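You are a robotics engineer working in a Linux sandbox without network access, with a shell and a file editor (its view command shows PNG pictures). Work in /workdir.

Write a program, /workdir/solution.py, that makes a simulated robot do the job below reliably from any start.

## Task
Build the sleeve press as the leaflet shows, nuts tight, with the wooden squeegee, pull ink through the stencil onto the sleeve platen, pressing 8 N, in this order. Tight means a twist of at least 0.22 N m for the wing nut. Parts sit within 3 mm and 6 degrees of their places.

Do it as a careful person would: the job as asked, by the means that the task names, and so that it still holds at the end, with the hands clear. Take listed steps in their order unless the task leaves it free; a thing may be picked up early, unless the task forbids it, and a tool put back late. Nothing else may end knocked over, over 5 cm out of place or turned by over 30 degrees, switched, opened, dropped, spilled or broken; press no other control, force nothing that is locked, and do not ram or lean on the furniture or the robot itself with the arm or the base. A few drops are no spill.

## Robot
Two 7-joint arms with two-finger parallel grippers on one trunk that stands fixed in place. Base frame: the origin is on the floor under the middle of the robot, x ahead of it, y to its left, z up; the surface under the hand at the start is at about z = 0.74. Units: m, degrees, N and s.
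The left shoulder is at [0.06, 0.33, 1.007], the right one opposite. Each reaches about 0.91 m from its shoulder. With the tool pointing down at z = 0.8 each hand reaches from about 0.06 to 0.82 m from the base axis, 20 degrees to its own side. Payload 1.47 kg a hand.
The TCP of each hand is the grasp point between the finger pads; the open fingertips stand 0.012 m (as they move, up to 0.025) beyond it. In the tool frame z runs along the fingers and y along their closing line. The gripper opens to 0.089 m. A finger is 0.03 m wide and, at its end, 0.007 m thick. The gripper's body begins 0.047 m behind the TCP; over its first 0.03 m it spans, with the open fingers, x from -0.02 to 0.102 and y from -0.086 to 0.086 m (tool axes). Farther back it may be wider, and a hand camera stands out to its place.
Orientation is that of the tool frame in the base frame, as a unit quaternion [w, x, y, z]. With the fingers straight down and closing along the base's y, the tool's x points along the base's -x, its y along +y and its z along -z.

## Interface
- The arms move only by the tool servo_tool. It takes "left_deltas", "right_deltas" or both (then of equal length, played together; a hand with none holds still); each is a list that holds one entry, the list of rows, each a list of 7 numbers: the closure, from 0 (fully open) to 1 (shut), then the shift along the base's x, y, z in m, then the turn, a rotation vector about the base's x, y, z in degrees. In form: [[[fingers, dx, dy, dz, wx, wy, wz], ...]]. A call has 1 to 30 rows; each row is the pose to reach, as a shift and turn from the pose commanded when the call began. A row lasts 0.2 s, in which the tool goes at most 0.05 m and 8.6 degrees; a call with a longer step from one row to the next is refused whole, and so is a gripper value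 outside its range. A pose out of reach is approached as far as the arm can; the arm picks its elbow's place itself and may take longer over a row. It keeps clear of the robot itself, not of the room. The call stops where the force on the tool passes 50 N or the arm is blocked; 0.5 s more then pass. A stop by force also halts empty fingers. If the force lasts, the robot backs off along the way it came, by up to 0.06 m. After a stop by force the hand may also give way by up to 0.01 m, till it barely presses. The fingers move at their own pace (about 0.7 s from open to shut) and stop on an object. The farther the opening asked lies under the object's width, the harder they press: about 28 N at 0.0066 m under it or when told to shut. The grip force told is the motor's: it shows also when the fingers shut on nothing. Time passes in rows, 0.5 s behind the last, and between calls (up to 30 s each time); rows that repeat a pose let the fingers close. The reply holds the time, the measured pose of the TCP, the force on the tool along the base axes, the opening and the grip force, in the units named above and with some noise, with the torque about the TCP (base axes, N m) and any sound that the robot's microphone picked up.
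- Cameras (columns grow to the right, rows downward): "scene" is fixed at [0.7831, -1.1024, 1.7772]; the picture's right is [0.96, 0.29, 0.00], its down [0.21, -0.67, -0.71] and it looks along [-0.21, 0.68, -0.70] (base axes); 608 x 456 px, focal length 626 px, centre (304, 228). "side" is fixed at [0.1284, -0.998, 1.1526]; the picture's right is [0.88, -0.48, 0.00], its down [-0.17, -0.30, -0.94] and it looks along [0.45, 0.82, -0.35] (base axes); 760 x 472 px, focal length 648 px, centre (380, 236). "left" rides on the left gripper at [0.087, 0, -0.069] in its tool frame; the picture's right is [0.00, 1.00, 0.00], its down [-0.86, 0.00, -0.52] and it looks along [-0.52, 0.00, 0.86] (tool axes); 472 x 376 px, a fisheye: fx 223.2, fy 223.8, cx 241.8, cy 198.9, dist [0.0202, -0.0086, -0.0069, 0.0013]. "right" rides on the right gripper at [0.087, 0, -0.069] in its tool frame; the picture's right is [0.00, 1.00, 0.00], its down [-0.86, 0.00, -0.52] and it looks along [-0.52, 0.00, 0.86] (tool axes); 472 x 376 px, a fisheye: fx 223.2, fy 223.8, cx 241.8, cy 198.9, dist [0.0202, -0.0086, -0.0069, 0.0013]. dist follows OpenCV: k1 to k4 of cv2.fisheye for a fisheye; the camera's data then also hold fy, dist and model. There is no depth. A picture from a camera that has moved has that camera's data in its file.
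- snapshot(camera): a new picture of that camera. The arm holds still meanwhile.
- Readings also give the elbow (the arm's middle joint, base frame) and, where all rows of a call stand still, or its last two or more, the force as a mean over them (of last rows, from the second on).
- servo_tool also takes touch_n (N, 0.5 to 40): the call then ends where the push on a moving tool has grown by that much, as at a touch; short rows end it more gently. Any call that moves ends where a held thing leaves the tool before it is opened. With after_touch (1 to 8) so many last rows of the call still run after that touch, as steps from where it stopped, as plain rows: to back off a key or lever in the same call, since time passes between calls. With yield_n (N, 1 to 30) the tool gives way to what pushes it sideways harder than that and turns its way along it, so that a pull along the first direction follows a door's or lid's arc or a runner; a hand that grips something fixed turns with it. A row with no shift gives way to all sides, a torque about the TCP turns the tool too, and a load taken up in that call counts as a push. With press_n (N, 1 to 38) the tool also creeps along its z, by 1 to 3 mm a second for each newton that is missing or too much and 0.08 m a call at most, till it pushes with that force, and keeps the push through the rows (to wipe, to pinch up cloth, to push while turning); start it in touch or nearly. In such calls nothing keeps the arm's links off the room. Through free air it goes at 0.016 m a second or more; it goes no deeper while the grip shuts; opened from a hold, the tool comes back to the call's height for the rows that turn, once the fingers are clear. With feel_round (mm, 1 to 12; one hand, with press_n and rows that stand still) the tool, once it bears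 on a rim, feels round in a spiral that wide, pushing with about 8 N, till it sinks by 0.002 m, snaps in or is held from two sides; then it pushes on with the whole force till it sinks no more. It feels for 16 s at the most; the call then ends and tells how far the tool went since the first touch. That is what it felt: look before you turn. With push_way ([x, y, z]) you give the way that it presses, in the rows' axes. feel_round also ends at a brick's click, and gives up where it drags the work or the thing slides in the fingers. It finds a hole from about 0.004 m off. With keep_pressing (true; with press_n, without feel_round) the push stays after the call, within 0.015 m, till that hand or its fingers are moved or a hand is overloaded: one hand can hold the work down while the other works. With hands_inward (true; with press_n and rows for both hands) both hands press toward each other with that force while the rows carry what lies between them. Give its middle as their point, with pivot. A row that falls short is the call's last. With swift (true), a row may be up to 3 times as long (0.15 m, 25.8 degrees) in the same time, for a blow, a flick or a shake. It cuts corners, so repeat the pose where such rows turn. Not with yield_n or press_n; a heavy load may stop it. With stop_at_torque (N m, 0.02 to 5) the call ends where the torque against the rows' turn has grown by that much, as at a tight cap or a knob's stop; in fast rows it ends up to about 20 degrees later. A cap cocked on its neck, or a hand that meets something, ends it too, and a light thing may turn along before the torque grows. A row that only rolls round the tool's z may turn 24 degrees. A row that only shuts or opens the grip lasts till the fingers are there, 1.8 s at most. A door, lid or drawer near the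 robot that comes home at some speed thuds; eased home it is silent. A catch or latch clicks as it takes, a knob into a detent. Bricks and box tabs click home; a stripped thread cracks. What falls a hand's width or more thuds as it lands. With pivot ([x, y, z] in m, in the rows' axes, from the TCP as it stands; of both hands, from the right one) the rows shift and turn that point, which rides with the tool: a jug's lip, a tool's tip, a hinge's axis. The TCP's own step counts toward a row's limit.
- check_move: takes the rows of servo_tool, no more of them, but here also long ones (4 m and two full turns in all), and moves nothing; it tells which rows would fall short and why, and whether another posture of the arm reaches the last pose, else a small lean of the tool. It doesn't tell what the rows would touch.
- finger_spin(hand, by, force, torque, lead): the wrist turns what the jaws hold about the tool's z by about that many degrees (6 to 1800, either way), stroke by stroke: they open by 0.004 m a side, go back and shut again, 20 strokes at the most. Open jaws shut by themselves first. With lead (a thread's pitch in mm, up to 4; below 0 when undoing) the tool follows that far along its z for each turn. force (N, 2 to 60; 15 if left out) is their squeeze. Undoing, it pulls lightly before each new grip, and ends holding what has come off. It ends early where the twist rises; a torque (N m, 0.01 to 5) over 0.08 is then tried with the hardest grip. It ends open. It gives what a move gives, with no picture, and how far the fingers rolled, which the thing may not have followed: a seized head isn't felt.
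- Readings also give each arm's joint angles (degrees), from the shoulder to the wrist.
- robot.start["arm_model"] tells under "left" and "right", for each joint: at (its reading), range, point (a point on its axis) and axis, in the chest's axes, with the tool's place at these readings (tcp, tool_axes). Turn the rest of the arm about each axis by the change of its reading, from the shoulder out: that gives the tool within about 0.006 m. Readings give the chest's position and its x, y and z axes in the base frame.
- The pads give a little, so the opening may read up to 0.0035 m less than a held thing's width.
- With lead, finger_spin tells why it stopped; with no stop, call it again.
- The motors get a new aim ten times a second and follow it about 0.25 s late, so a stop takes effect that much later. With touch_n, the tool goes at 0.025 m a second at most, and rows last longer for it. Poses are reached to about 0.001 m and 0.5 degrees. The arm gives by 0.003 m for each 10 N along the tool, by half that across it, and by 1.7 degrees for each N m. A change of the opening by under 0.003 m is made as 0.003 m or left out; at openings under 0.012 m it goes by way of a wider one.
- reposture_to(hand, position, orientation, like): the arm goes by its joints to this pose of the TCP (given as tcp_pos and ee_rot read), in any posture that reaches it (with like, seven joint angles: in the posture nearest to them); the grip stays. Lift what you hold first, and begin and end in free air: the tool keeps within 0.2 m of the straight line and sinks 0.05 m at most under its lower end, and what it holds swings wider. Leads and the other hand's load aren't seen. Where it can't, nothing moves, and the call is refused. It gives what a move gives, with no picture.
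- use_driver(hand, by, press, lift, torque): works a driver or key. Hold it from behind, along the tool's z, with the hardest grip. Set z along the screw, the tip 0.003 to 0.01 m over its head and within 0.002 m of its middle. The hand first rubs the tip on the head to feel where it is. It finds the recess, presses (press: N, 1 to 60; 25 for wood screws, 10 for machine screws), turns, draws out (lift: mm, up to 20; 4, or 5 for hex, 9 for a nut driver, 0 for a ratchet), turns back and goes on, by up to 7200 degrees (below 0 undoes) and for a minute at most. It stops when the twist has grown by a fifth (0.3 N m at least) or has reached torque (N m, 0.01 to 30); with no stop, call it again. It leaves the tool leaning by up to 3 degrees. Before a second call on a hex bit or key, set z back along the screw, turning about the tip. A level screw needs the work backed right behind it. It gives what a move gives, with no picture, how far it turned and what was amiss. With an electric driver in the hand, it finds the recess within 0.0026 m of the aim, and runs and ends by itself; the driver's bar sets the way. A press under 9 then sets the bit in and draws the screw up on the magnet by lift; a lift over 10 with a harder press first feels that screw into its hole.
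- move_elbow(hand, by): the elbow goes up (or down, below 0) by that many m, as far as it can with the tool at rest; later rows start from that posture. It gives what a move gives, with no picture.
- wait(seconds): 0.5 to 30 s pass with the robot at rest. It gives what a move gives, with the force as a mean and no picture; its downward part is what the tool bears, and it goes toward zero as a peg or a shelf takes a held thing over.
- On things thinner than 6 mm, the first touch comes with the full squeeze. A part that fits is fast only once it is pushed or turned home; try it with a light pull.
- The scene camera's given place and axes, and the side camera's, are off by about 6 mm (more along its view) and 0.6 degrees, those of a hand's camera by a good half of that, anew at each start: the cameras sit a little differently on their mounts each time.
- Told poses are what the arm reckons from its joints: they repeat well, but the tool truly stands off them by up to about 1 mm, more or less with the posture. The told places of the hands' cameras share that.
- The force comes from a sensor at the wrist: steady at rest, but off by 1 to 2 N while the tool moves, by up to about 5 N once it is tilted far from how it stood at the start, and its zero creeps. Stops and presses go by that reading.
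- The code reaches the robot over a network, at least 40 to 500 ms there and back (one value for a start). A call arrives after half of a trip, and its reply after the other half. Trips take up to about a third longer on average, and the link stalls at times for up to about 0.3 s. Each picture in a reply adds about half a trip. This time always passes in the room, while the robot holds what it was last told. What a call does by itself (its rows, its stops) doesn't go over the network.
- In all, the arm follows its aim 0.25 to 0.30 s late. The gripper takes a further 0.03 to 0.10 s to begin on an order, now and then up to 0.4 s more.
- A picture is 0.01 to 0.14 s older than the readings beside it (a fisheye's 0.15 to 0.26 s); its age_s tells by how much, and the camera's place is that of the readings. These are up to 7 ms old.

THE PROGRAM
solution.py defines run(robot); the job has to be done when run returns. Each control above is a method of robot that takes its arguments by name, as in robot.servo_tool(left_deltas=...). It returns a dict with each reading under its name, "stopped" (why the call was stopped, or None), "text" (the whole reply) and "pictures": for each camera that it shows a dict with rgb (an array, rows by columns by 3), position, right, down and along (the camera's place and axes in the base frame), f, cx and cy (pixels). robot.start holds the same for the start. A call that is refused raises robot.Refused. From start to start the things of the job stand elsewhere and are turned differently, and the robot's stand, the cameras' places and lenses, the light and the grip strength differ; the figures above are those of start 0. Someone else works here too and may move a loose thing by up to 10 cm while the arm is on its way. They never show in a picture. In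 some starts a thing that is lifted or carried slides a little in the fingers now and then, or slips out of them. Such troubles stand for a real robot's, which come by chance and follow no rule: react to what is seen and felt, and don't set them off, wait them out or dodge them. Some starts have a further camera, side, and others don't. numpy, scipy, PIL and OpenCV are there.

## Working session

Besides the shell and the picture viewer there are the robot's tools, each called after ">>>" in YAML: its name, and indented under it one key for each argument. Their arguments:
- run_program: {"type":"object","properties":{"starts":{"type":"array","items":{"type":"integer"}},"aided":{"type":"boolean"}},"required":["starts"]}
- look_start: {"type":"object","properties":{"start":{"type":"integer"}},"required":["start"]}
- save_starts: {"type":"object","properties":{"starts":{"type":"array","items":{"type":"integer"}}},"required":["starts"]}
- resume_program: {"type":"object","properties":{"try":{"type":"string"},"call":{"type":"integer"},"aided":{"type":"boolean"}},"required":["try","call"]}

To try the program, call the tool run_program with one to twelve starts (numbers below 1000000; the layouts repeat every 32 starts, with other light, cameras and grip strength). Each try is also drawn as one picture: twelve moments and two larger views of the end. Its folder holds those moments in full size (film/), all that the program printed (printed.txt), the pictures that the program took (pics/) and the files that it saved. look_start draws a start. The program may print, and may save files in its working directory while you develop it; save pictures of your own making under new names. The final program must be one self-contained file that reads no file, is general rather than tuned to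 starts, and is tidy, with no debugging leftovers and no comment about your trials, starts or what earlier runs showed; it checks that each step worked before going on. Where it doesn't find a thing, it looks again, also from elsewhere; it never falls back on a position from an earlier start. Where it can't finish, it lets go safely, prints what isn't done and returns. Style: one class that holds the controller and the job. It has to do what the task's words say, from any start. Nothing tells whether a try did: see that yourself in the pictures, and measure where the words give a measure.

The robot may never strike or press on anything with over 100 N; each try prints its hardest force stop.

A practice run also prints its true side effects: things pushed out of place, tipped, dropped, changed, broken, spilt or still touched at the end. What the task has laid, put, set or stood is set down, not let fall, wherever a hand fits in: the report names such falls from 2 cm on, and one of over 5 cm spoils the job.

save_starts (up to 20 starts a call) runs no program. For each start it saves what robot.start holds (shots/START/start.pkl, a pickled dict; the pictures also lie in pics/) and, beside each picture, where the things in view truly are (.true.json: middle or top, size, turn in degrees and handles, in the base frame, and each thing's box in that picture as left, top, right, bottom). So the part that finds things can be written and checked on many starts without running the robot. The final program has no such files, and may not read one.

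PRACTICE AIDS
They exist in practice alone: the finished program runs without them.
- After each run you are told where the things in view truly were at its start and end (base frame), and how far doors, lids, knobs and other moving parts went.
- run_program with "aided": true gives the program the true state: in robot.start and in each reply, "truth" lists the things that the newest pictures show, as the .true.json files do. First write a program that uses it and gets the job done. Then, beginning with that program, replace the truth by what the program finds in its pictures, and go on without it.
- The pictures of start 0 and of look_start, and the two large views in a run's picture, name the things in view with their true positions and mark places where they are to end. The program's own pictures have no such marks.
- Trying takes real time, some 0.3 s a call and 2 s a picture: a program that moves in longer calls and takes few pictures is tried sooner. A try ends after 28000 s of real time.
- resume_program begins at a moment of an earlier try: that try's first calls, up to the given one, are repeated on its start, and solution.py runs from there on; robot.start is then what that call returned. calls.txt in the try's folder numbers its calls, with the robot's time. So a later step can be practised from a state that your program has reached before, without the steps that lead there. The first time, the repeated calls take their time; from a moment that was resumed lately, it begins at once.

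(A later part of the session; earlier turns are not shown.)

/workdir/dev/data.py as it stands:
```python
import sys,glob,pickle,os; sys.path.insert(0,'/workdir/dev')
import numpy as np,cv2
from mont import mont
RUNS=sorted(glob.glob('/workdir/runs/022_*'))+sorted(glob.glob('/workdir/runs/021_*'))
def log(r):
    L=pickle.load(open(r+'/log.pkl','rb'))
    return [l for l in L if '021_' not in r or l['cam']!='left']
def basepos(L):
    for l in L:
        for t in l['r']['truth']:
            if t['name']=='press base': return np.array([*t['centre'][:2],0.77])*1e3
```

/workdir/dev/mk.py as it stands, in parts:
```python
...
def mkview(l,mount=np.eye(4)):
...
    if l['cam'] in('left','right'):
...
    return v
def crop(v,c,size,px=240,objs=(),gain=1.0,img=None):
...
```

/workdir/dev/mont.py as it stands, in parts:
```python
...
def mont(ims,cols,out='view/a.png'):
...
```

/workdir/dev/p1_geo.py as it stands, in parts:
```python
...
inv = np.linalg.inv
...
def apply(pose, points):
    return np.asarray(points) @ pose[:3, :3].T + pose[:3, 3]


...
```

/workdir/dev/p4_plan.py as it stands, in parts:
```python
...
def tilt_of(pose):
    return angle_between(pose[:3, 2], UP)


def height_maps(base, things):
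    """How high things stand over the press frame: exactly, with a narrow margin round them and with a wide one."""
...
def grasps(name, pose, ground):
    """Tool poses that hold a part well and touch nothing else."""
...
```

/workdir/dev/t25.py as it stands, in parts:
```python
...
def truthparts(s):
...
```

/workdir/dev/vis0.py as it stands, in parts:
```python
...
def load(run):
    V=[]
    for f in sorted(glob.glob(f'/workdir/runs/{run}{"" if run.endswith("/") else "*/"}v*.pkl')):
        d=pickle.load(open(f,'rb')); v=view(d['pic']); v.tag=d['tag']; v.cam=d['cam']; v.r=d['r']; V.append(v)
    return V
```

```bash
cd /workdir; cat dev/p4_plan.py; cat dev/t25.py; cat dev/mk.py
```

```text
# ---------------------------------------------------------------- planning

SAFE_LEVEL = 72
MAP_CORNER, MAP_CELL, MAP_SIZE = np.array([-300., -640]), 2, (640, 380)
ROUND = range(0, 180, 15)

# How to hold an upright part: (turns of the closing line about the part's z, width, middle of the grip, how far the
# fingertips go below that middle).
UPRIGHT_HOLDS = {
    'spacer': [(ROUND, 20, (0, 0, 9), 6)],
    'rail': [([0], 38, (x, 0, 7), 5) for x in range(-80, 81, 20)],
    'washer': [(ROUND, 24, (0, 0, 2.2), 3.7)],
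    'nut': [([0], 3, (0, 0, 16), 4.5)],
    'fork': [([0], 16, (0, 0, 11), 8), ([90], 58, (0, 0, 11), 8)],
    'riser': [([0], 36, (x, 0, 9), 7) for x in range(-30, 31, 15)],
    'platen': [([0], 56, (x, 0, 7), 5) for x in range(-45, 46, 15)],
    'pad': [(ROUND, 30, (0, 0, 19), 11)],
    'screen': [([0], 18, (0, y, 10), 7) for y in (-66, 66)],
    'squeegee': [([0], 22, (0, 0, 58), 18)],
}
# How to hold a lying part: (the part's axis along which the fingers close, or None for across a round part, width,
# the middle of the grip on the part's z, how far the fingertips go below that middle).
LYING_HOLDS = {
    'spacer': [(None, 20, 9, 8), (2, 18, 9, 8)],
    'nut': [(0, 38, 13.5, 14), (2, 20, 10, 6)],
    'fork': [(0, 58, 11, 6), (2, 23, 11.5, 6)],
    'pad': [(None, 30, 17, 11)],
    'squeegee': [(0, 56, 55, 9)],
}


def tilt_of(pose):
    return angle_between(pose[:3, 2], UP)


def height_maps(base, things):
    """How high things stand over the press frame: exactly, with a narrow margin round them and with a wide one."""
    heights = np.full(MAP_SIZE, TABLE_LEVEL, np.float32)
    solids = [apply(inv(base) @ pose, solid) for shape, pose in [(BOARD, base), (BASE, base), *things]
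              for solid in shape.solids]
    for solid in sorted(solids, key=lambda solid: solid[:, 2].max()):
        paint(heights, (solid[:, :2] - MAP_CORNER) / MAP_CELL, round(solid[:, 2].max(), 1))
    y, x = np.indices(MAP_SIZE, np.float32) * MAP_CELL + np.float32(MAP_CORNER[::-1, None, None])
    leaflet = np.where(abs(y) < 330, TABLE_LEVEL + 1.4 * (x - 195), TABLE_LEVEL)
    heights = np.maximum.reduce([heights, leaflet, np.where(abs(y) > 560, 20, leaflet)])
    return SimpleNamespace(base=base, back=inv(base), exact=heights, narrow=cv2.dilate(heights, disc(2)),
                           wide=cv2.dilate(heights, disc(8)))


def disc(radius):
    return cv2.getStructuringElement(cv2.MORPH_ELLIPSE, (2 * round(radius / MAP_CELL) + 1,) * 2)


def height_under(heights, points):
    cells = ((points[:, :2] - MAP_CORNER) / MAP_CELL).round().astype(int).clip(0, np.array(MAP_SIZE[::-1]) - 1)
    return heights[cells[:, 1], cells[:, 0]]


def sunk(heights, pose, points):
    """How far the points, at a pose in the press frame, would have to rise to clear a height map."""
    points = apply(pose, points)
    return np.max(height_under(heights, points) - points[:, 2])


def hand_sunk(ground, tool, width):
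    """How far a hand that grips a width would have to rise: for its fingers, for its body, and to have ample room."""
    fingers, rest = gripper_points(width, opening_for(width))
    tool = ground.back @ tool
    return sunk(ground.narrow, tool, fingers), sunk(ground.wide, tool, rest) + 3, sunk(ground.wide, tool, fingers)


def opening_for(width):
    return max(width + 9, 14)


def holds(name, pose):
    """The ways to hold a part: (frame of the grip with y along the closing line, width, depth, contact points, cost)."""
    if tilt_of(pose) < 35:
        for turns, width, middle, depth in UPRIGHT_HOLDS[name]:
            for turn in turns:
                yield pose @ frame(middle, turn * UP), width, depth, [apply(pose, middle)], abs(middle[0]) / 40
        return
    for axis, width, middle, depth in LYING_HOLDS.get(name, []):
        line = np.cross(UP, pose[:3, 2]) if axis is None else pose[:3, axis]
        point = apply(pose, UP * middle)
        contacts = [point + s * width / 2 * unit(line) for s in (1, -1)]
        for share in (0, 0.5, 1) if name == 'nut' else (1,):
            y = unit(line * [1, 1, share])
            x = unit(np.cross(y, UP))
            if abs(y[2]) < 0.6:
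                yield frame(point, np.transpose([x, y, np.cross(x, y)])), width, depth, contacts, 4 * abs(y[2])


def grasps(name, pose, ground):
    """Tool poses that hold a part well and touch nothing else."""
    upright = tilt_of(pose) < 35
    leans = (0, 7, 14, 21, 28, -7, -14, -21) if upright else (0, -7, -14, -20, -26, 10, 20)
    shifts = (0, -8, 8) if upright else range(-12, 13, 2)
    for (grip, width, depth, contacts, cost), azimuth, lean in product(holds(name, pose), (0, 180), leans):
        turn = tool_turn(azimuth, lean)
        for shift in shifts:
            past = max((depth - 15.5 * abs(turn[2, 0]) + shift * turn[2, 0]) / -turn[2, 2], 3)
            tool = grip @ frame(turn @ [shift, 0, past - fingertip(width)], turn)
            fingers, body, ample = hand_sunk(ground, tool, width)
            rise = max(0, fingers + 0.6, body)
            tool = shifted(tool, UP * rise)
            x, _, z = apply(inv(tool), contacts).T
            cover = min(15.5 - abs(x).max(), fingertip(width) - z.max())
            if cover > 1.2:
                yield SimpleNamespace(tool=tool, width=width, lean=lean, in_part=inv(pose) @ tool,
                                      grounded=fingers - rise > -1.2,
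                                      cost=cost + 0.8 * max(0, 4 - cover) + 1.5 * (ample > max(rise, fingers + 0.5))
                                      + (0.08 * abs(lean) + 0.1 * abs(shift) + 0.3 * rise) * upright)


def wrist_distance(shoulder, tool):
    x, y, z = (shoulder - tool[:3, 3]) @ tool[:3, :3]
    return np.hypot(np.hypot(x, y) - WRIST_OFFSET, z + WRIST_HEIGHT)


def winding(shoulder, tool):
    """Roughly how far the wrist is rolled from the middle of its range."""
    return wrap(twist_of(tool[:3, :3]) - bearing(tool[:3, 3] - shoulder))


def strain(shoulder, tool, base):
    """A cost for how near a tool pose, and the way down to it, come to the arm's limits."""
    above = shifted(tool, UP * max(0, base[2, 3] + SAFE_LEVEL + 28 - tool[2, 3]))
    low, high = wrist_distance(shoulder, tool), wrist_distance(shoulder, above)
    if max(low, high) > 646 or low < 95:
        return np.inf
    return (max(0, high - 620) / 8 + max(0, 160 - low) / 15 + max(0, abs(winding(shoulder, tool)) - 100) / 30)


def fittings(shoulder, name, options, goals, ground):
    """Plans that take a part straight to one of the goal poses."""
    for grasp in options:
        places = [(strain(shoulder, goal @ grasp.in_part, ground.base), k) for k, goal in enumerate(goals)]
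        for cost, k in sorted(places)[:2]:
            place = goals[k] @ grasp.in_part
            if cost < np.inf and max(hand_sunk(ground, place, grasp.width)[:2]) < (5 if name == 'washer' else 0):
                yield SimpleNamespace(grasp=grasp, goal=goals[k], place=place, cost=grasp.cost + cost)


def free_spots(name, ground):
    """Places on the base or the board with level, free ground round them."""
    radius = SHAPES[name].radius
    around = disc(radius + 17 if radius < 50 else 22)
    level = cv2.dilate(ground.exact, around) - cv2.erode(ground.exact, around) < 0.5
    spots = box(range(-140, 141, 20), range(-420, 421, 20), [0])
    spots[:, 2] = ground_level(spots)
    return apply(ground.base, spots[height_under(level, spots)
                                    & (abs(height_under(ground.exact, spots) - spots[:, 2]) < 0.5)])


def set_down_turns(name, grasp):
    """The leans with which a held part can be set down, each with a cost that favours leaving it upright."""
    for lean in (grasp.lean, 46, 52, 58, 64, 69):
        turn = tool_turn(0, lean)
        pose = frame(turn=turn) @ inv(grasp.in_part)
        tilt = min(tilt_of(pose), 180 - tilt_of(pose)) if name == 'spacer' else tilt_of(pose)
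        drop = np.min(apply(pose, SHAPES[name].points)[:, 2]) - turn[2, 2] * fingertip(grasp.width) + 15.5 * abs(turn[2, 0])
        if drop < 14 or lean == grasp.lean:
            stands = tilt < (3 if name == 'squeegee' else 27)
            yield lean, (0.002 * tilt ** 2 if stands else 9 + 0.03 * tilt) + 0.03 * abs(lean) + 0.15 * max(0, drop)


def set_downs(shoulder, name, grasp, lean, spots, ground):
    """Tool poses that put a held part down on one of the spots."""
    shape = SHAPES[name]
    held = apply(inv(grasp.in_part), shape.edge)
    middle = apply(inv(grasp.in_part), shape.centre)
    for spot in spots:
        outward = bearing(spot - shoulder)
        azimuths = outward + np.array([90, -90, 65, -65, 115, -115] if lean > 40 else [0, 45, -45, 90, -90])
        if shape.radius > 50:
            azimuths = bearing(ground.base[:3, 0]) + np.array([90, -90, 0])
        for azimuth in azimuths:
            turn = tool_turn(azimuth, lean)
            lowest = min(np.min(held @ turn[2]), np.min(gripper_points(grasp.width, grasp.width)[0] @ turn[2]))
            tool = frame(spot - [*(turn @ middle)[:2], lowest], turn)
            if strain(shoulder, tool, ground.base) < 2.5:
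                _, body, ample = hand_sunk(ground, tool, grasp.width)
                if max(body, ample, sunk(ground.wide, ground.back @ tool, held)) < 1.5:
                    yield tool
                    break


def stagings(shoulder, name, options, spots, ground):
    """Plans that set a part down on one of the spots, upright if they can; the best first."""
    ways = sorted(((grasp.cost + cost, k, lean) for k, grasp in enumerate(options)
                   for lean, cost in set_down_turns(name, grasp)))
    tried = {}
    for cost, k, lean in ways:
        kind = lean, options[k].lean, options[k].width
        tried[kind] = tried.get(kind, 0) + 1
        if tried[kind] <= 2:
            for place in islice(set_downs(shoulder, name, options[k], lean, spots, ground), 0, 7, 6):
                yield SimpleNamespace(grasp=options[k], goal=None, place=place, cost=cost)
from mk import *
import json,time
SH={'left':np.array([60.,330,1007]),'right':np.array([60.,-330,1007])}
def truthparts(s):
    T={}
    for f in sorted(glob.glob(f'/workdir/shots/{s}/pics/*.true.json')):
        t=json.load(open(f)); t=t if isinstance(t,list) else t.get('things',t)
        for x in t: T[(x['name'],tuple(np.round(x['centre'],3)))]=x
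    T=list(T.values()); b=[x for x in T if x['name']=='press base'][0]; B=frame([b['centre'][0]*1e3,b['centre'][1]*1e3,770]); P=[]
    for t in T:
        k=t['name'].split()[-1]
        if k not in SHAPES: continue
        S=SHAPES[k]; c=np.array(t['centre'])*1e3; y=t['yaw']; ti=t['tilt']; y0=y+(90 if k in('riser','platen','screen') else 0)
        if ti<1: R=rot([0,0,y0])
        elif k in('nut','fork','pad','spacer') and ti>45: R=rot([0,0,y])@rot([ti,0,0])
        else:
            def gap(R):
                p=apply(inv(B)@frame(c-R@S.centre,R),S.edge); return np.min(p[:,2]-ground_level(p))
            R=max([rot(ti*np.array([np.cos(a),np.sin(a),0]))@rot([0,0,y0]) for a in np.arange(72)*np.pi/36],key=gap)
        P.append(SimpleNamespace(name=k,pose=frame(c-R@S.centre,R)))
    return B,P
STEPS=[('spacer',[(x,y,0) for x,y in STUDS],range(0,360,30)),('rail',[(105,0,18)],(90,270)),('washer',[(x,y,30) for x,y in STUDS],range(0,360,30)),('nut',[(x,y,40) for x,y in STUDS],range(0,360,30)),('fork',[(105,0,30)],(90,270)),('riser',[(-5,0,0)],(0,180)),('platen',[(-5,0,17)],(0,180)),('pad',[(x,y,0) for x,y in PEGS],range(0,360,30)),('screen',[(-5,0,30)],(0,)),('squeegee',[(63,0,31)],(90,270))]
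if __name__=='__main__':
  for s in range(int(sys.argv[1]),32,2):
    B,P=truthparts(s); o=[]; t0=time.time()
    for name,places,yaws in STEPS:
        places=list(places)
        for part in [p for p in P if p.name==name]:
            if not places: break
            txt=name[:4]+':'
            for it in range(4):
                g=height_maps(B,[(SHAPES[p.name],p.pose) for p in P if p is not part]); G=list(grasps(name,part.pose,g))
                opts={h:[SimpleNamespace(**{**vars(x),'cost':x.cost+strain(SH[h],x.tool,B)}) for x in G if strain(SH[h],x.tool,B)<np.inf] for h in SH}
                goals=[B@frame(p,[0,0,y]) for p in places for y in yaws]
                F=[(f.cost,h,f) for h in SH for f in fittings(SH[h],name,sorted(opts[h],key=lambda x:x.cost)[:150],goals,g)] if tilt_of(part.pose)<35 else []
                if F:
                    c,h,f=min(F,key=lambda x:x[0]); txt+='%s%d(%.0f)'%(h[0].upper(),f.grasp.lean,c); part.pose=f.goal; places.remove(min(places,key=lambda p:norm(apply(B,p)-f.goal[:3,3]))); break
                gp=apply(B,places[0]); ih=min(SH,key=lambda h:norm(SH[h]-gp))
                sp=sorted([x for x in free_spots(name,g) if 260<norm((x-SH[ih])[:2])<670],key=lambda x:norm(x-gp)+norm(x-part.pose[:3,3]))
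                F=[(f.cost,h,f) for h in SH for f in islice(stagings(SH[h],name,opts[h],sp,g),1)]
                if not F: txt+='**FAIL(%d,%d,%d,%d)'%(len(G),len(opts['left']),len(opts['right']),len(sp)); part.pose=goals[0]; places.pop(0); break
                c,h,f=min(F,key=lambda x:x[0]); Q=f.place@inv(f.grasp.in_part); ti=tilt_of(Q)
                if name=='spacer': ti=min(ti,180-ti)
                txt+='%s%d>%.0f/%.0f(%.0f),'%(h[0],f.grasp.lean,angle_between(f.place[:3,2],-UP),ti,c)
                cen=apply(Q,SHAPES[name].centre); cen[2]=770+ground_level(apply(inv(B),cen)); part.pose=resting(SHAPES[name],cen,0 if ti<30 else 90,0,bearing(Q[:3,0]))
            o.append(txt)
    print(s,'%.0fs'%(time.time()-t0),len(P),' '.join(o),flush=True)
import glob
exec(''.join(open(f).read() for f in sorted(glob.glob('/workdir/dev/p[1-5]_*.py'))))
from data import *
def toolpose(r,h):
    w,x,y,z=r[h+'_ee_rot']; return frame(np.array(r[h+'_tcp_pos'])*1e3,Rotation.from_quat([x,y,z,w]).as_matrix())
def mkview(l,mount=np.eye(4)):
    v=make_view(l['pic'],mount); v.tag=l['tag']; v.truth=l['r'].get('truth'); v.h=l['cam']
    if l['cam'] in('left','right'):
        T=toolpose(l['r'],l['cam']); f,r=gripper_boxes(*[l['r'][l['cam']+'_width']*1e3]*2); v.tool=T
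        for b in f+r[:5]: paint(v.usable,project(v,apply(T,lattice(b,12))),0,4)
    return v
def crop(v,c,size,px=240,objs=(),gain=1.0,img=None):
    eye=v.pose[:3,3]; z=unit(c-eye); x=unit(np.cross(v.pose[:3,1],z)); y=np.cross(z,x)
    g=(np.arange(px)-px/2+.5)*size/px
    P=c+g[None,:,None]*x+g[:,None,None]*y
    im=cv2.remap(v.image if img is None else img,project(v,P).astype('float32'),None,cv2.INTER_CUBIC)[...,::-1]
    im=(im*gain).clip(0,255).astype('uint8').copy()
    for S,T in objs:
        i,s=visible_edges(S,apply(inv(T),eye)); Q=apply(T,S.edge[i])-eye
        Q=Q/(Q@z)[:,None]*norm(c-eye)
        for a,b in zip(Q@x,Q@y): cv2.circle(im,(int((a*px/size+px/2)),int((b*px/size+px/2))),0 if px<300 else 1,(0,255,0),-1)
    return im
```

```bash
cd /workdir; cat dev/col.py; cat dev/data.py dev/mont.py; cat dev/t18.py; cat dev/t21.py; ls runs | tail -30; ls dev
```

```text
import pickle
OPEN=88.8
SHOULDER={'left':np.array([60.,330,1007]),'right':np.array([60.,-330,1007])}
SIDE={'left':1,'right':-1}
CAMERA=np.array([87.,0,-69])
class C:
    def __init__(s,robot): s.robot=robot; s.state=dict(robot.start); s.opening={'left':OPEN,'right':OPEN}; s.log=[]; s.miss=[]
    def pose(s,h):
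        w,x,y,z=s.state[h+'_ee_rot']; return frame(np.array(s.state[h+'_tcp_pos'])*1e3,Rotation.from_quat([x,y,z,w]).as_matrix())
    def play(s,h,poses,**o):
        o0=s.pose(h)
        for i in range(0,len(poses),30):
            ch=poses[i:i+30]
            rows=[[1-s.opening[h]/OPEN,*((p[:3,3]-o0[:3,3])/1e3),*rotvec(p[:3,:3]@o0[:3,:3].T)] for p in ch]
            r=s.robot.servo_tool(**{h+'_deltas':[rows]},**o); s.state.update(r); o0=ch[-1]
            if r['stopped']: break
        return r
    def roll(s,h,T): return wrap(bearing(T[:3,3]-SHOULDER[h])-twist_of(T[:3,:3]))
    def go(s,h,T,hold=2,step=45):
        A=s.pose(h); a0,a1=twist_of(A[:3,:3]),twist_of(T[:3,:3])
        q7=-SIDE[h]*s.state[h+'_joint angles'][6]; db=wrap(bearing(T[:3,3]-SHOULDER[h])-bearing(A[:3,3]-SHOULDER[h]))
        d=wrap(a1-a0); q=q7+db-d; d+=q-wrap(q)
        n=int(np.ceil(max(norm(T[:3,3]-A[:3,3])/step,(abs(d)+angle_between(A[:3,2],T[:3,2]))/8.2,1)))
        P=[frame(A[:3,3]*(1-u)+T[:3,3]*u,swing(-UP,A[:3,2]*(1-u)+T[:3,2]*u)@tool_turn(a0+d*u)) for u in np.arange(1,n+1)/n]
        r=s.play(h,P+[T]*hold); B=s.pose(h)
        if r['stopped'] or norm(B[:3,3]-T[:3,3])>3 or norm(rotvec(B[:3,:3]@T[:3,:3].T))>2: s.miss.append((h,r['stopped'],T[:3,3].round(),s.state[h+'_joint angles']))
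    def snap(s,c,tag,h=None):
        r=s.robot.snapshot(camera=c); s.state.update(r); p=dict(r['pictures'][c])
        s.log.append(dict(pic=p,cam=c,tag=tag,r={k:v for k,v in s.state.items() if k not in('pictures','arm_model')}))
    def cam(s,h,p,az,tag):
        R=tool_turn(az); s.go(h,frame(np.array(p)-R@CAMERA,R)); s.snap(h,tag)
def run(robot):
    s=C(robot)
    for h in SIDE: s.cam(h,[470,SIDE[h]*300,1100],SIDE[h]*90,'over')
    s.snap('scene','over')
    T={}
    for l in s.log:
        for t in l['r']['truth']: T[(t['name'],round(t['centre'][0],2),round(t['centre'][1],2))]=t
    T=list(T.values()); b=np.array([t for t in T if t['name']=='press base'][0]['centre'])*1e3; b[2]=770
    park=lambda h: s.go(h,frame([330,SIDE[h]*470,1080],tool_turn(SIDE[h]*45)),hold=0)
    park('left')
    for h in('right','left'):
        g=SIDE[h]
        for y in(480,330,180): s.cam(h,b+[0,g*y,230],g*90,'survey')
        p=b+[0,0,130]; d=SHOULDER[h]-p; d[2]=0; p=p+unit(d)*max(norm(d)-610,0)
        s.go(h,frame(p,s.pose(h)[:3,:3])); a=twist_of(s.pose(h)[:3,:3])-g*s.state[h+'_joint angles'][6]
        for q in np.array([-135,-45,45,135])*g: s.go(h,frame(p,tool_turn(a-q))); s.snap(h,'spin')
        s.opening[h]=0; R=tool_turn(bearing(-d)); p=b+[-20,g*75,0]
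        s.go(h,frame(p+[0,0,80],R)); s.go(h,frame(p+[0,0,36],R)); A=s.pose(h)
        r=s.play(h,[shifted(A,-UP*k) for k in range(1,20)],touch_n=2); s.snap(h,'touch')
        s.go(h,frame(p+[0,0,130],R),hold=0); s.opening[h]=OPEN
        seen=[]
        for t in sorted(T,key=lambda t:t['centre'][1]*g):
            c=np.array(t['centre'])*1e3
            if t['name'].split()[-1] not in('spacer','washer','rail','riser','platen','screen','nut','pad','fork','squeegee') or (c[1]-b[1])*g<0 or any(n==t['name'] and norm(c-e)<15 for n,e in seen): continue
            seen.append((t['name'],c))
            az=bearing(c-SHOULDER[h]); R=tool_turn(az); H=190 if max(t['size'])>0.07 else 135
            for x,y in((-10,60),(-10,-60),(65,0)):
                p=c+R@[x,y,-H]; p[2]=max(p[2],935 if h=='left' else 0); s.cam(h,p,az,(t['name'],len(seen)))
        s.go(h,shifted(s.pose(h),UP*100),hold=0); park(h)
    pickle.dump(s.log,open('log.pkl','wb'))
    print(len(s.miss),s.miss[:1])
import sys,glob,pickle,os; sys.path.insert(0,'/workdir/dev')
import numpy as np,cv2
from mont import mont
RUNS=sorted(glob.glob('/workdir/runs/022_*'))+sorted(glob.glob('/workdir/runs/021_*'))
def log(r):
    L=pickle.load(open(r+'/log.pkl','rb'))
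    return [l for l in L if '021_' not in r or l['cam']!='left']
def basepos(L):
    for l in L:
        for t in l['r']['truth']:
            if t['name']=='press base': return np.array([*t['centre'][:2],0.77])*1e3
import cv2,numpy as np,glob,sys
def mont(ims,cols,out='view/a.png'):
    h=max(i.shape[0] for i in ims); w=max(i.shape[1] for i in ims)
    rows=(len(ims)+cols-1)//cols
    o=np.zeros((h*rows,w*cols,3),'uint8')
    for k,i in enumerate(ims):
        if i.ndim==2: i=np.dstack([i]*3)
        o[k//cols*h:k//cols*h+i.shape[0],k%cols*w:k%cols*w+i.shape[1]]=i
    cv2.imwrite('/workdir/'+out,o)
from mk import *
CAL=pickle.load(open('cal.pkl','rb')); REF=pickle.load(open('ref.pkl','rb'))
import time
COUNT=dict(screen=1,rail=1,platen=1,squeegee=1,riser=1,pad=2,fork=1,spacer=2,washer=2,nut=2)
for r in RUNS[int(sys.argv[1]):int(sys.argv[2])]:
    L=log(r); V=[mkview(l,CAL[(r,l['cam'])][0]) for l in L if l['tag'] in('survey','spin')]; B=CAL[(r,'right')][1]
    others=[]; o=[]; t0=time.time()
    TR=[t for l in L if l['tag'] in('survey','spin') for t in l['r']['truth']]
    for k,n in COUNT.items():
        F=locate(k,V,B,others)
        for i,f in enumerate(F[:n+1]):
            c=apply(f.pose,SHAPES[k].centre); t=min([t for t in TR if t['name'].endswith(k)],key=lambda t:norm(c-np.array(t['centre'])*1e3))
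            d=norm(c-np.array(t['centre'])*1e3); ti=angle_between(f.pose[:3,2],UP)
            o.append(('' if i<n else '~')+'%s %.0f+%.0f'%(k[:3],f.agreement*100,f.support*100)+(' **d%.0f t%.0f/%d'%(d,ti,t['tilt']) if (i<n and (d>3 or abs(ti-t['tilt'])>10)) else ''))
            if i<n: others.append((SHAPES[k],f.pose))
        if len(F)<n: o.append('**MISSING '+k)
    print(r[-3:],round(time.time()-t0),', '.join(o))
from mk import *
CAL=pickle.load(open('cal.pkl','rb')); REF=pickle.load(open('ref.pkl','rb'))
import time
out=[]
for r in RUNS[int(sys.argv[1])::2]:
    L=log(r)
    for (rr,h,tag),(k,T,s,t) in REF.items():
        if rr!=r: continue
        m,B=CAL[(r,h)]; V=[mkview(l,m) for l in L if l['tag']==tag and l['cam']==h]; c=np.array(t['centre'])*1e3
        others=[(SHAPES[kk],TT) for (r2,h2,t2),(kk,TT,_,_) in REF.items() if r2==r and (h2,t2)!=(h,tag)]
        t0=time.time(); F=locate(k,V,B,others,c+[5,-5,0],25+SHAPES[k].radius*.5); dt=time.time()-t0
        if not F: print('**none',r[-3:],tag); continue
        f=F[0]; e=f.centre-c; ti=angle_between(f.pose[:3,2],UP); ax=angle_between(f.pose[:3,2],T[:3,2])
        out.append((r,h,tag,k,f,t))
        if norm(e)>2.8 or abs(ti-t['tilt'])>6 or f.merit<1.25 or (ax>8 and k!='spacer'): print(r[-3:],k,'%.2f+%.2f'%(f.agreement,f.support),e.round(1),'tilt %.0f/%d ax %.0f'%(ti,t['tilt'],ax),'%.1fs'%dt)
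pickle.dump(out,open('/tmp/loc%s.pkl'%sys.argv[1],'wb'))
010_start20
011_start20
012_start20
013_start0
014_start20
015_start20
016_start20
017_start20
018_start20
019_start20
020_start20
021_start100
021_start113
021_start124
021_start130
022_start201
022_start208
022_start218
022_start223
022_start229
022_start235
022_start238
022_start243
022_start247
022_start251
022_start280
022_start285
023_start10
023_start42
023_start74
X.pkl
cal.pkl
col.py
data.py
e1.py
e10.py
e11.py
e12.py
e13.py
e14.py
e2.py
e3.py
e4.py
e5.py
e6.py
e7.py
e8.py
e9.py
kin.py
lab.pkl
lib0.py
lib1.py
lib2.py
mk.py
mont.py
p1_geo.py
p2_model.py
p3_vis.py
p4_plan.py
ref.pkl
summ.py
summ2.py
t1.py
t10.py
t11.py
t12.py
t13.py
t14.py
t15.py
t16.py
t17.py
t18.py
t19.py
t2.py
t20.py
t21.py
t21s.py
t22.py
t23.py
t24.py
t25.py
t26.py
t3.py
t4.py
t5.py
t6.py
t7.py
t8.py
t9.py
vis0.py
```

View /workdir/start0/pics/000_scene.png

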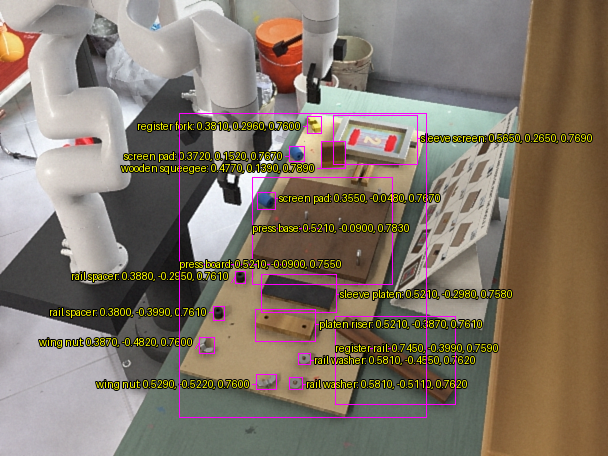

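```bash
cd /workdir/dev; cat > t27.py <<'E'
from mk import *
CAL=pickle.load(open('cal.pkl','rb')); REF=pickle.load(open('ref.pkl','rb'))
ims=[]
for (r,h,tag),(k,T,s,t) in REF.items():
    B=CAL[(r,h)][1]; P=inv(B)@T
    if k in('nut','spacer','pad','fork') and tilt_of(T)>20:
        others=[(SHAPES[kk],TT) for (r2,h2,t2),(kk,TT,_,_) in REF.items() if r2==r and (h2,t2)!=(h,tag)]
        g=height_maps(B,others); G=list(grasps(k,T,g))
        if len(G)<6 or (k=='nut' and P[0,3]<-150):
            print(r[-3:],k,len(G),'at',P[:3,3].round(),'x',P[:3,0].round(2),'z',P[:3,2].round(2),'best %.1f'%min([x.cost for x in G],default=99))
            L=log(r); V=[mkview(l,CAL[(r,h)][0]) for l in L if l['tag']==tag and l['cam']==h]
            if len(G)<6: ims+=[crop(v,apply(T,SHAPES[k].centre),80,200,[(SHAPES[k],T)]) for v in V]
if ims: mont(ims,6)
E
python t27.py
```

```text
208 nut 667 at [-154. -224.  -10.] x [ 0.87 -0.41 -0.25] z [-0.4  -0.91  0.09] best 0.0
229 nut 487 at [-168. -357.  -10.] x [-0.72  0.61  0.32] z [0.66 0.75 0.05] best 0.0
238 nut 111 at [-175. -288.  -20.] x [0.88 0.06 0.46] z [ 0.04 -1.    0.05] best 1.5
243 nut 0 at [-178. -432.  -22.] x [0.49 0.77 0.41] z [ 0.77 -0.6   0.2 ] best 99.0
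243 nut 0 at [ -39. -457.  -13.] x [ 0.86 -0.51 -0.01] z [-0.35 -0.59 -0.73] best 99.0
247 nut 0 at [-114. -464.  -21.] x [-0.68 -0.59 -0.45] z [-0.71  0.68  0.19] best 99.0
251 spacer 0 at [-184. -266.  -18.] x [ 0.01 -1.    0.08] z [ 0.98 -0.   -0.21] best 99.0
251 spacer 0 at [-185. -266.  -20.] x [ 0.01 -1.    0.02] z [ 1.    0.01 -0.01] best 99.0
280 nut 457 at [-151. -402.  -10.] x [ 0.27 -0.91  0.32] z [-0.96 -0.28  0.04] best 0.0
285 nut 0 at [-154. -462.  -22.] x [-0.58  0.69  0.44] z [0.81 0.56 0.18] best 99.0
100 nut 0 at [ -41. -468.  -21.] x [-0.66  0.63  0.4 ] z [0.72 0.68 0.13] best 99.0
113 nut 94 at [-178. -427.  -22.] x [0.33 0.92 0.24] z [ 0.77 -0.4   0.5 ] best 2.4
130 nut 624 at [-155. -228.  -10.] x [-0.56 -0.73 -0.39] z [-0.8   0.6   0.01] best 0.0
```

View /workdir/view/a.png

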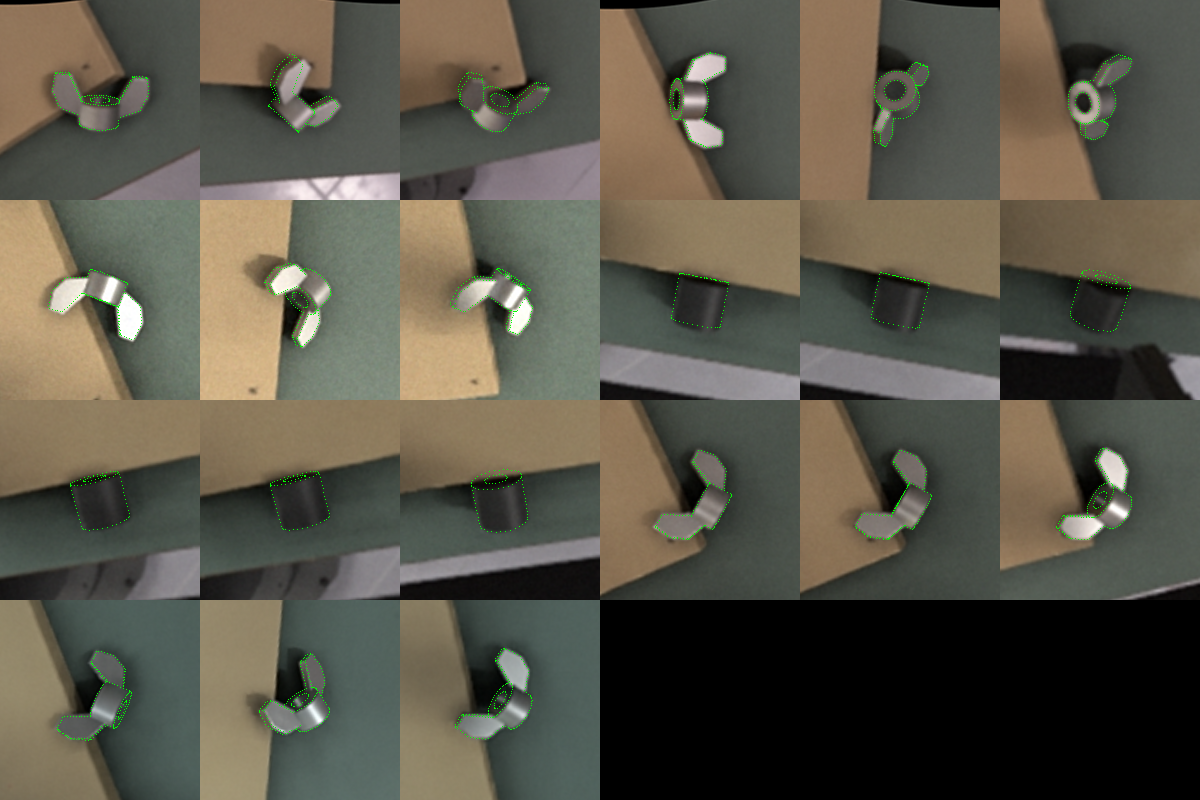

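```bash
cd /workdir; ls runs/022_start243 runs/022_start243/pics | head -24; ls runs/022_start243/pics | wc -l; du -sh runs; df -h /workdir | tail -1; head -c 600 runs/022_start243/calls.txt; cat runs/022_start243/pics/$(ls runs/022_start243/pics | grep json | sed -n 8p) | head -c 900; free -m; cat dev/e12.py | head -70
```

```text
runs/022_start243:
calls.txt
film
film.png
log.pkl
pics
printed.txt
solution.py

runs/022_start243/pics:
000_left.json
000_left.png
000_right.json
000_right.png
000_scene.json
000_scene.png
000_side.json
000_side.png
004_left.json
004_left.png
008_right.json
008_right.png
009_scene.json
009_scene.png
130
1.2G	runs
/dev/vda        252G  3.4G   78G   5% /
1 6.6 s servo_tool
2 8.3 s servo_tool
3 8.4 s snapshot
4 15.1 s servo_tool
5 16.7 s servo_tool
6 16.8 s snapshot
7 16.9 s snapshot
8 19.9 s servo_tool
9 22.2 s servo_tool
10 22.3 s snapshot
11 24.2 s servo_tool
12 24.2 s snapshot
13 26.1 s servo_tool
14 26.2 s snapshot
15 27.7 s servo_tool
16 29.4 s servo_tool
17 29.4 s snapshot
18 33.0 s servo_tool
19 33.0 s snapshot
20 36.5 s servo_tool
21 36.6 s snapshot
22 40.1 s servo_tool
23 40.2 s snapshot
24 44.5 s servo_tool
25 45.8 s servo_tool
26 49.4 s servo_tool
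27 49.5 s snapshot
28 50.8 s servo_tool
29 53.2 s servo_tool
30 53.3 s snapshot
31 55.{"position": [0.6205, -0.4691, 1.0008], "right": [-1.0, -0.0009, 0.0006], "down": [-0.0004, 0.8581, 0.5135], "along": [-0.0009, 0.5135, -0.8581], "f": 223.2, "cx": 241.8, "cy": 198.9, "fy": 223.8, "dist": [0.0202, -0.0086, -0.0069, 0.0013], "model": "fisheye", "age_s": 0.246}               total        used        free      shared  buff/cache   available
Mem:            3984         300        3763          13          89        3683
Swap:              0           0           0
def run(robot):
    s=R(robot); h='right'; s.g[h]=1-0.012/0.0888
    stud=np.array([0.5752,-0.1950]); 
    def nut(): return min(s.things('wing nut'),key=lambda t:-t['centre'][2])
    def log(tag): s.snap(h); print(tag,s.r['time'],'z',round(s.pose(h)[0][2]*1e3,1),s.F(h),s.r[h+'_moment'][2],s.r[h+'_width'],s.q(h)[6],nut()['centre'][2],nut()['yaw'])
    def spin(a,**kw):
        n=int(np.ceil(abs(a)/23.5)); return s.rel(h,[0,0,0],n=n,w=[0,0,a],**kw)
    z=s.pose(h)[0][2]
    s.rel(h,[0,0,0.016],n=2); s.go(h,[*stud,z+0.016]); spin(180); s.go(h,[*stud,z+0.016]);s.rel(h,[0,0,-0.016],n=4,touch_n=4); log('down')
    s.grip(h,0); log('grip')
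    r=s.upd(robot.finger_spin(hand=h,by=360,force=15,torque=0.3,lead=1.25)); print(short(r)); log('spun')
    for k in range(12):
        t=nut(); s.grip(h,0.009); s.rel(h,[0,0,0.016],n=2)
        a=(t['yaw']-twist(s.pose(h)[1])+90)%180-90; q=s.q(h)[6]-a
        while q-180>-172: a+=180; q-=180
        spin(a); z=t['centre'][2]+0.002+tip(0.009); s.go(h,[*stud,z+0.016]); s.rel(h,[0,0,-0.016],n=4,touch_n=4)
        r=spin(-(170-s.q(h)[6]),stop_at_torque=0.2); log('stroke')
        if r['stopped']: print(short(r)); break
```

```bash
cd /workdir; cat dev/t8.py | head -30; grep -l calibrate dev/t*.py; cat dev/t17.py | head -40; cat dev/t24.py | head -30
```

```text
from data import *
from vis0 import *
ims=[]
for r in RUNS[:12]:
    L=log(r); b=basepos(L); S=[l for l in L if l['tag']=='survey']
    ims.append(ortho(view(S[1]['pic']),frame(b-[0,0,12]),(-250,250),(-500,-120),k=0.75,grid=0))
mont(ims,4)
dev/t17.py
dev/t9.py
from mk import *
CAL=pickle.load(open('cal.pkl','rb'))
import time
for r in RUNS:
    L=log(r); o=[]
    for h in('right','left'):
        if (r,h) not in CAL: continue
        V=[mkview(l) for l in L if l['tag'] in('survey','spin') and l['cam']==h]
        B=find_base(V[-4:],770); e=(B[:2,3]-basepos(L)[:2]).round().tolist()
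        m,B,s=calibrate(V,B,np.eye(4),3,(14,12,10,8,5,4,3,2))
        o.append((e,(B[:3,3]-CAL[(r,h)][1][:3,3]).round(1).tolist(),round(float(s),2)))
    print(r[-3:],o)
from mk import *
for s in(10,42,74):
    O=pickle.load(open(f'../runs/023_start{s}/kin.pkl','rb'))
    for i,o in enumerate(O):
        if o['lean']==68:
            lo=O[i-2]; back=O[i+1] if i+1<len(O) and O[i+1]['lean']==0 else None
            q=np.round(o['q']).astype(int)
            if o['p'][1]!=-230: 
                if o['err'][1]>2 or 'every' not in o['chk']: print('  other',o['p'][:2],o['a'],q,np.round(o['err']),o['chk'][:60])
                continue
            print(o['p'][:2].astype(int),'a%4d'%o['a'],'q7 v%5.0f low%5.0f'%(o['q0'][6],lo['q'][6]),q,np.round(o['err']).astype(int),'' if 'every' in o['chk'] else o['chk'][:70],'dt %.1f'%o['dt'],'back',back and np.round(back['q'])[[2,4,5,6]].astype(int))
    print([ (o['p'][:2].tolist(),o['a'],o['lean'],round(o['err'][1]),'every' in o['chk']) for o in O if o['lean']!=68 and (o['err'][1]>2 or 'every' not in o['chk'])])
```

```bash
cd /workdir; grep -rhoi "stopped[^.]*\.\|[^.]*touch[^.]*\." runs/0[01]*/printed.txt runs/020*/printed.txt | cut -c1-160 | sed 's/[-0-9.]\+/N/g' | sort | uniq -c | sort -rn | head -12; grep -rh "snap" runs/020*/printed.txt | cut -c1-300 | head -3; cd dev; python - <<'E'
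from t25 import *
for s in range(32):
    B,P=truthparts(s)
    o=[(p.name,apply(inv(B),apply(p.pose,SHAPES[p.name].centre)).round().tolist()) for p in P if max(abs(apply(inv(B),apply(p.pose,SHAPES[p.name].centre))[:2])-[135,145])<0]
    if o: print(s,o)
import pickle
S=pickle.load(open('../shots/0/start.pkl','rb')); print(S['arm_model']['left'].keys(),S['arm_model']['left']['point'][:2],S['chest axes'])
E
```

```text
      7 stopped in row N (right hand): the force on the tool changed by as much as was asked; the commanded pose now lies on the row's line, as far along as the tool go
      7 stopped in row N (right hand): the force on the tool changed by as much as was asked; the commanded pose now lies on the row's line, as far along as the tool g
      4 stopped in row N (right hand): it sank and bears again, or is held from two sides; the commanded pose is now the measured one']) [N
      4 feel ('stopped in row N (right hand): it sank and bears again, or is held from two sides; the commanded pose is now the measured one', ['the right tool went sin
      3 wing nut touch left [ N
      3 touch t N
      3 rail washer touch left [N
      3 feel (None, ['the right tool went since the first touch: [N
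      2 touch [ N
      2 rail spacer touch left [N
      1 wing nut touch left [N
      1 stopped': None, 'text': 'right hand would fall short: row N, N (row N: the arm is stretched; short by N
4.3 [-0.8  0.2  2.4]  | 4.2 [-2.   1.7  5.8]  | 4.2 [-2.5  3.   7.9]  | 4.1 [-3.3  4.7 11.6]  | 4.2 [-4.1  5.7 13.3]  | 4.1 [-5.2  7.4 17. ]  | 4.1 [-5.3  8.3 18.5]  | 4.0 [-6.1  7.8 19.6]  | 3.1 [-6.2 10.5 22.5] ['snap'] | 3.1 [-7.6 12.1 25.9]  | 3.1 [-8.2 13.  27.8]  | 3.1 [-9.  14.7 31. ]  | 2.4 
7.2 [-2.  -1.9  1.1]  | 5.5 [-2.  -2.2  1.2]  | 3.9 [-2.1 -2.2  1.2]  | 2.2 [-1.7 -4.3 -0.2]  | 1.6 [-1.9 -4.1 -0.1]  | 1.5 [-2.7 -3.2  3.8]  | 1.4 [-2.9 -1.8  6.3]  | 1.1 [-3.8 -0.4 11. ]  | 1.1 [-3.2  0.1 13.1]  | 1.0 [-4.2  1.5 17.7]  | 0.9 [-4.6  2.9 20.3]  | 0.2 [-6.   5.  23.7] ['snap'] | 0.2 
dict_keys(['at', 'range', 'point', 'axis', 'slides', 'tcp', 'tool_axes']) [[0.06, 0.33, 0.0], [0.06, 0.33, 0.0]] [[1.0, 0.0004, 0.0], [-0.0004, 1.0, 0.0], [0.0, 0.0, 1.0]]
```

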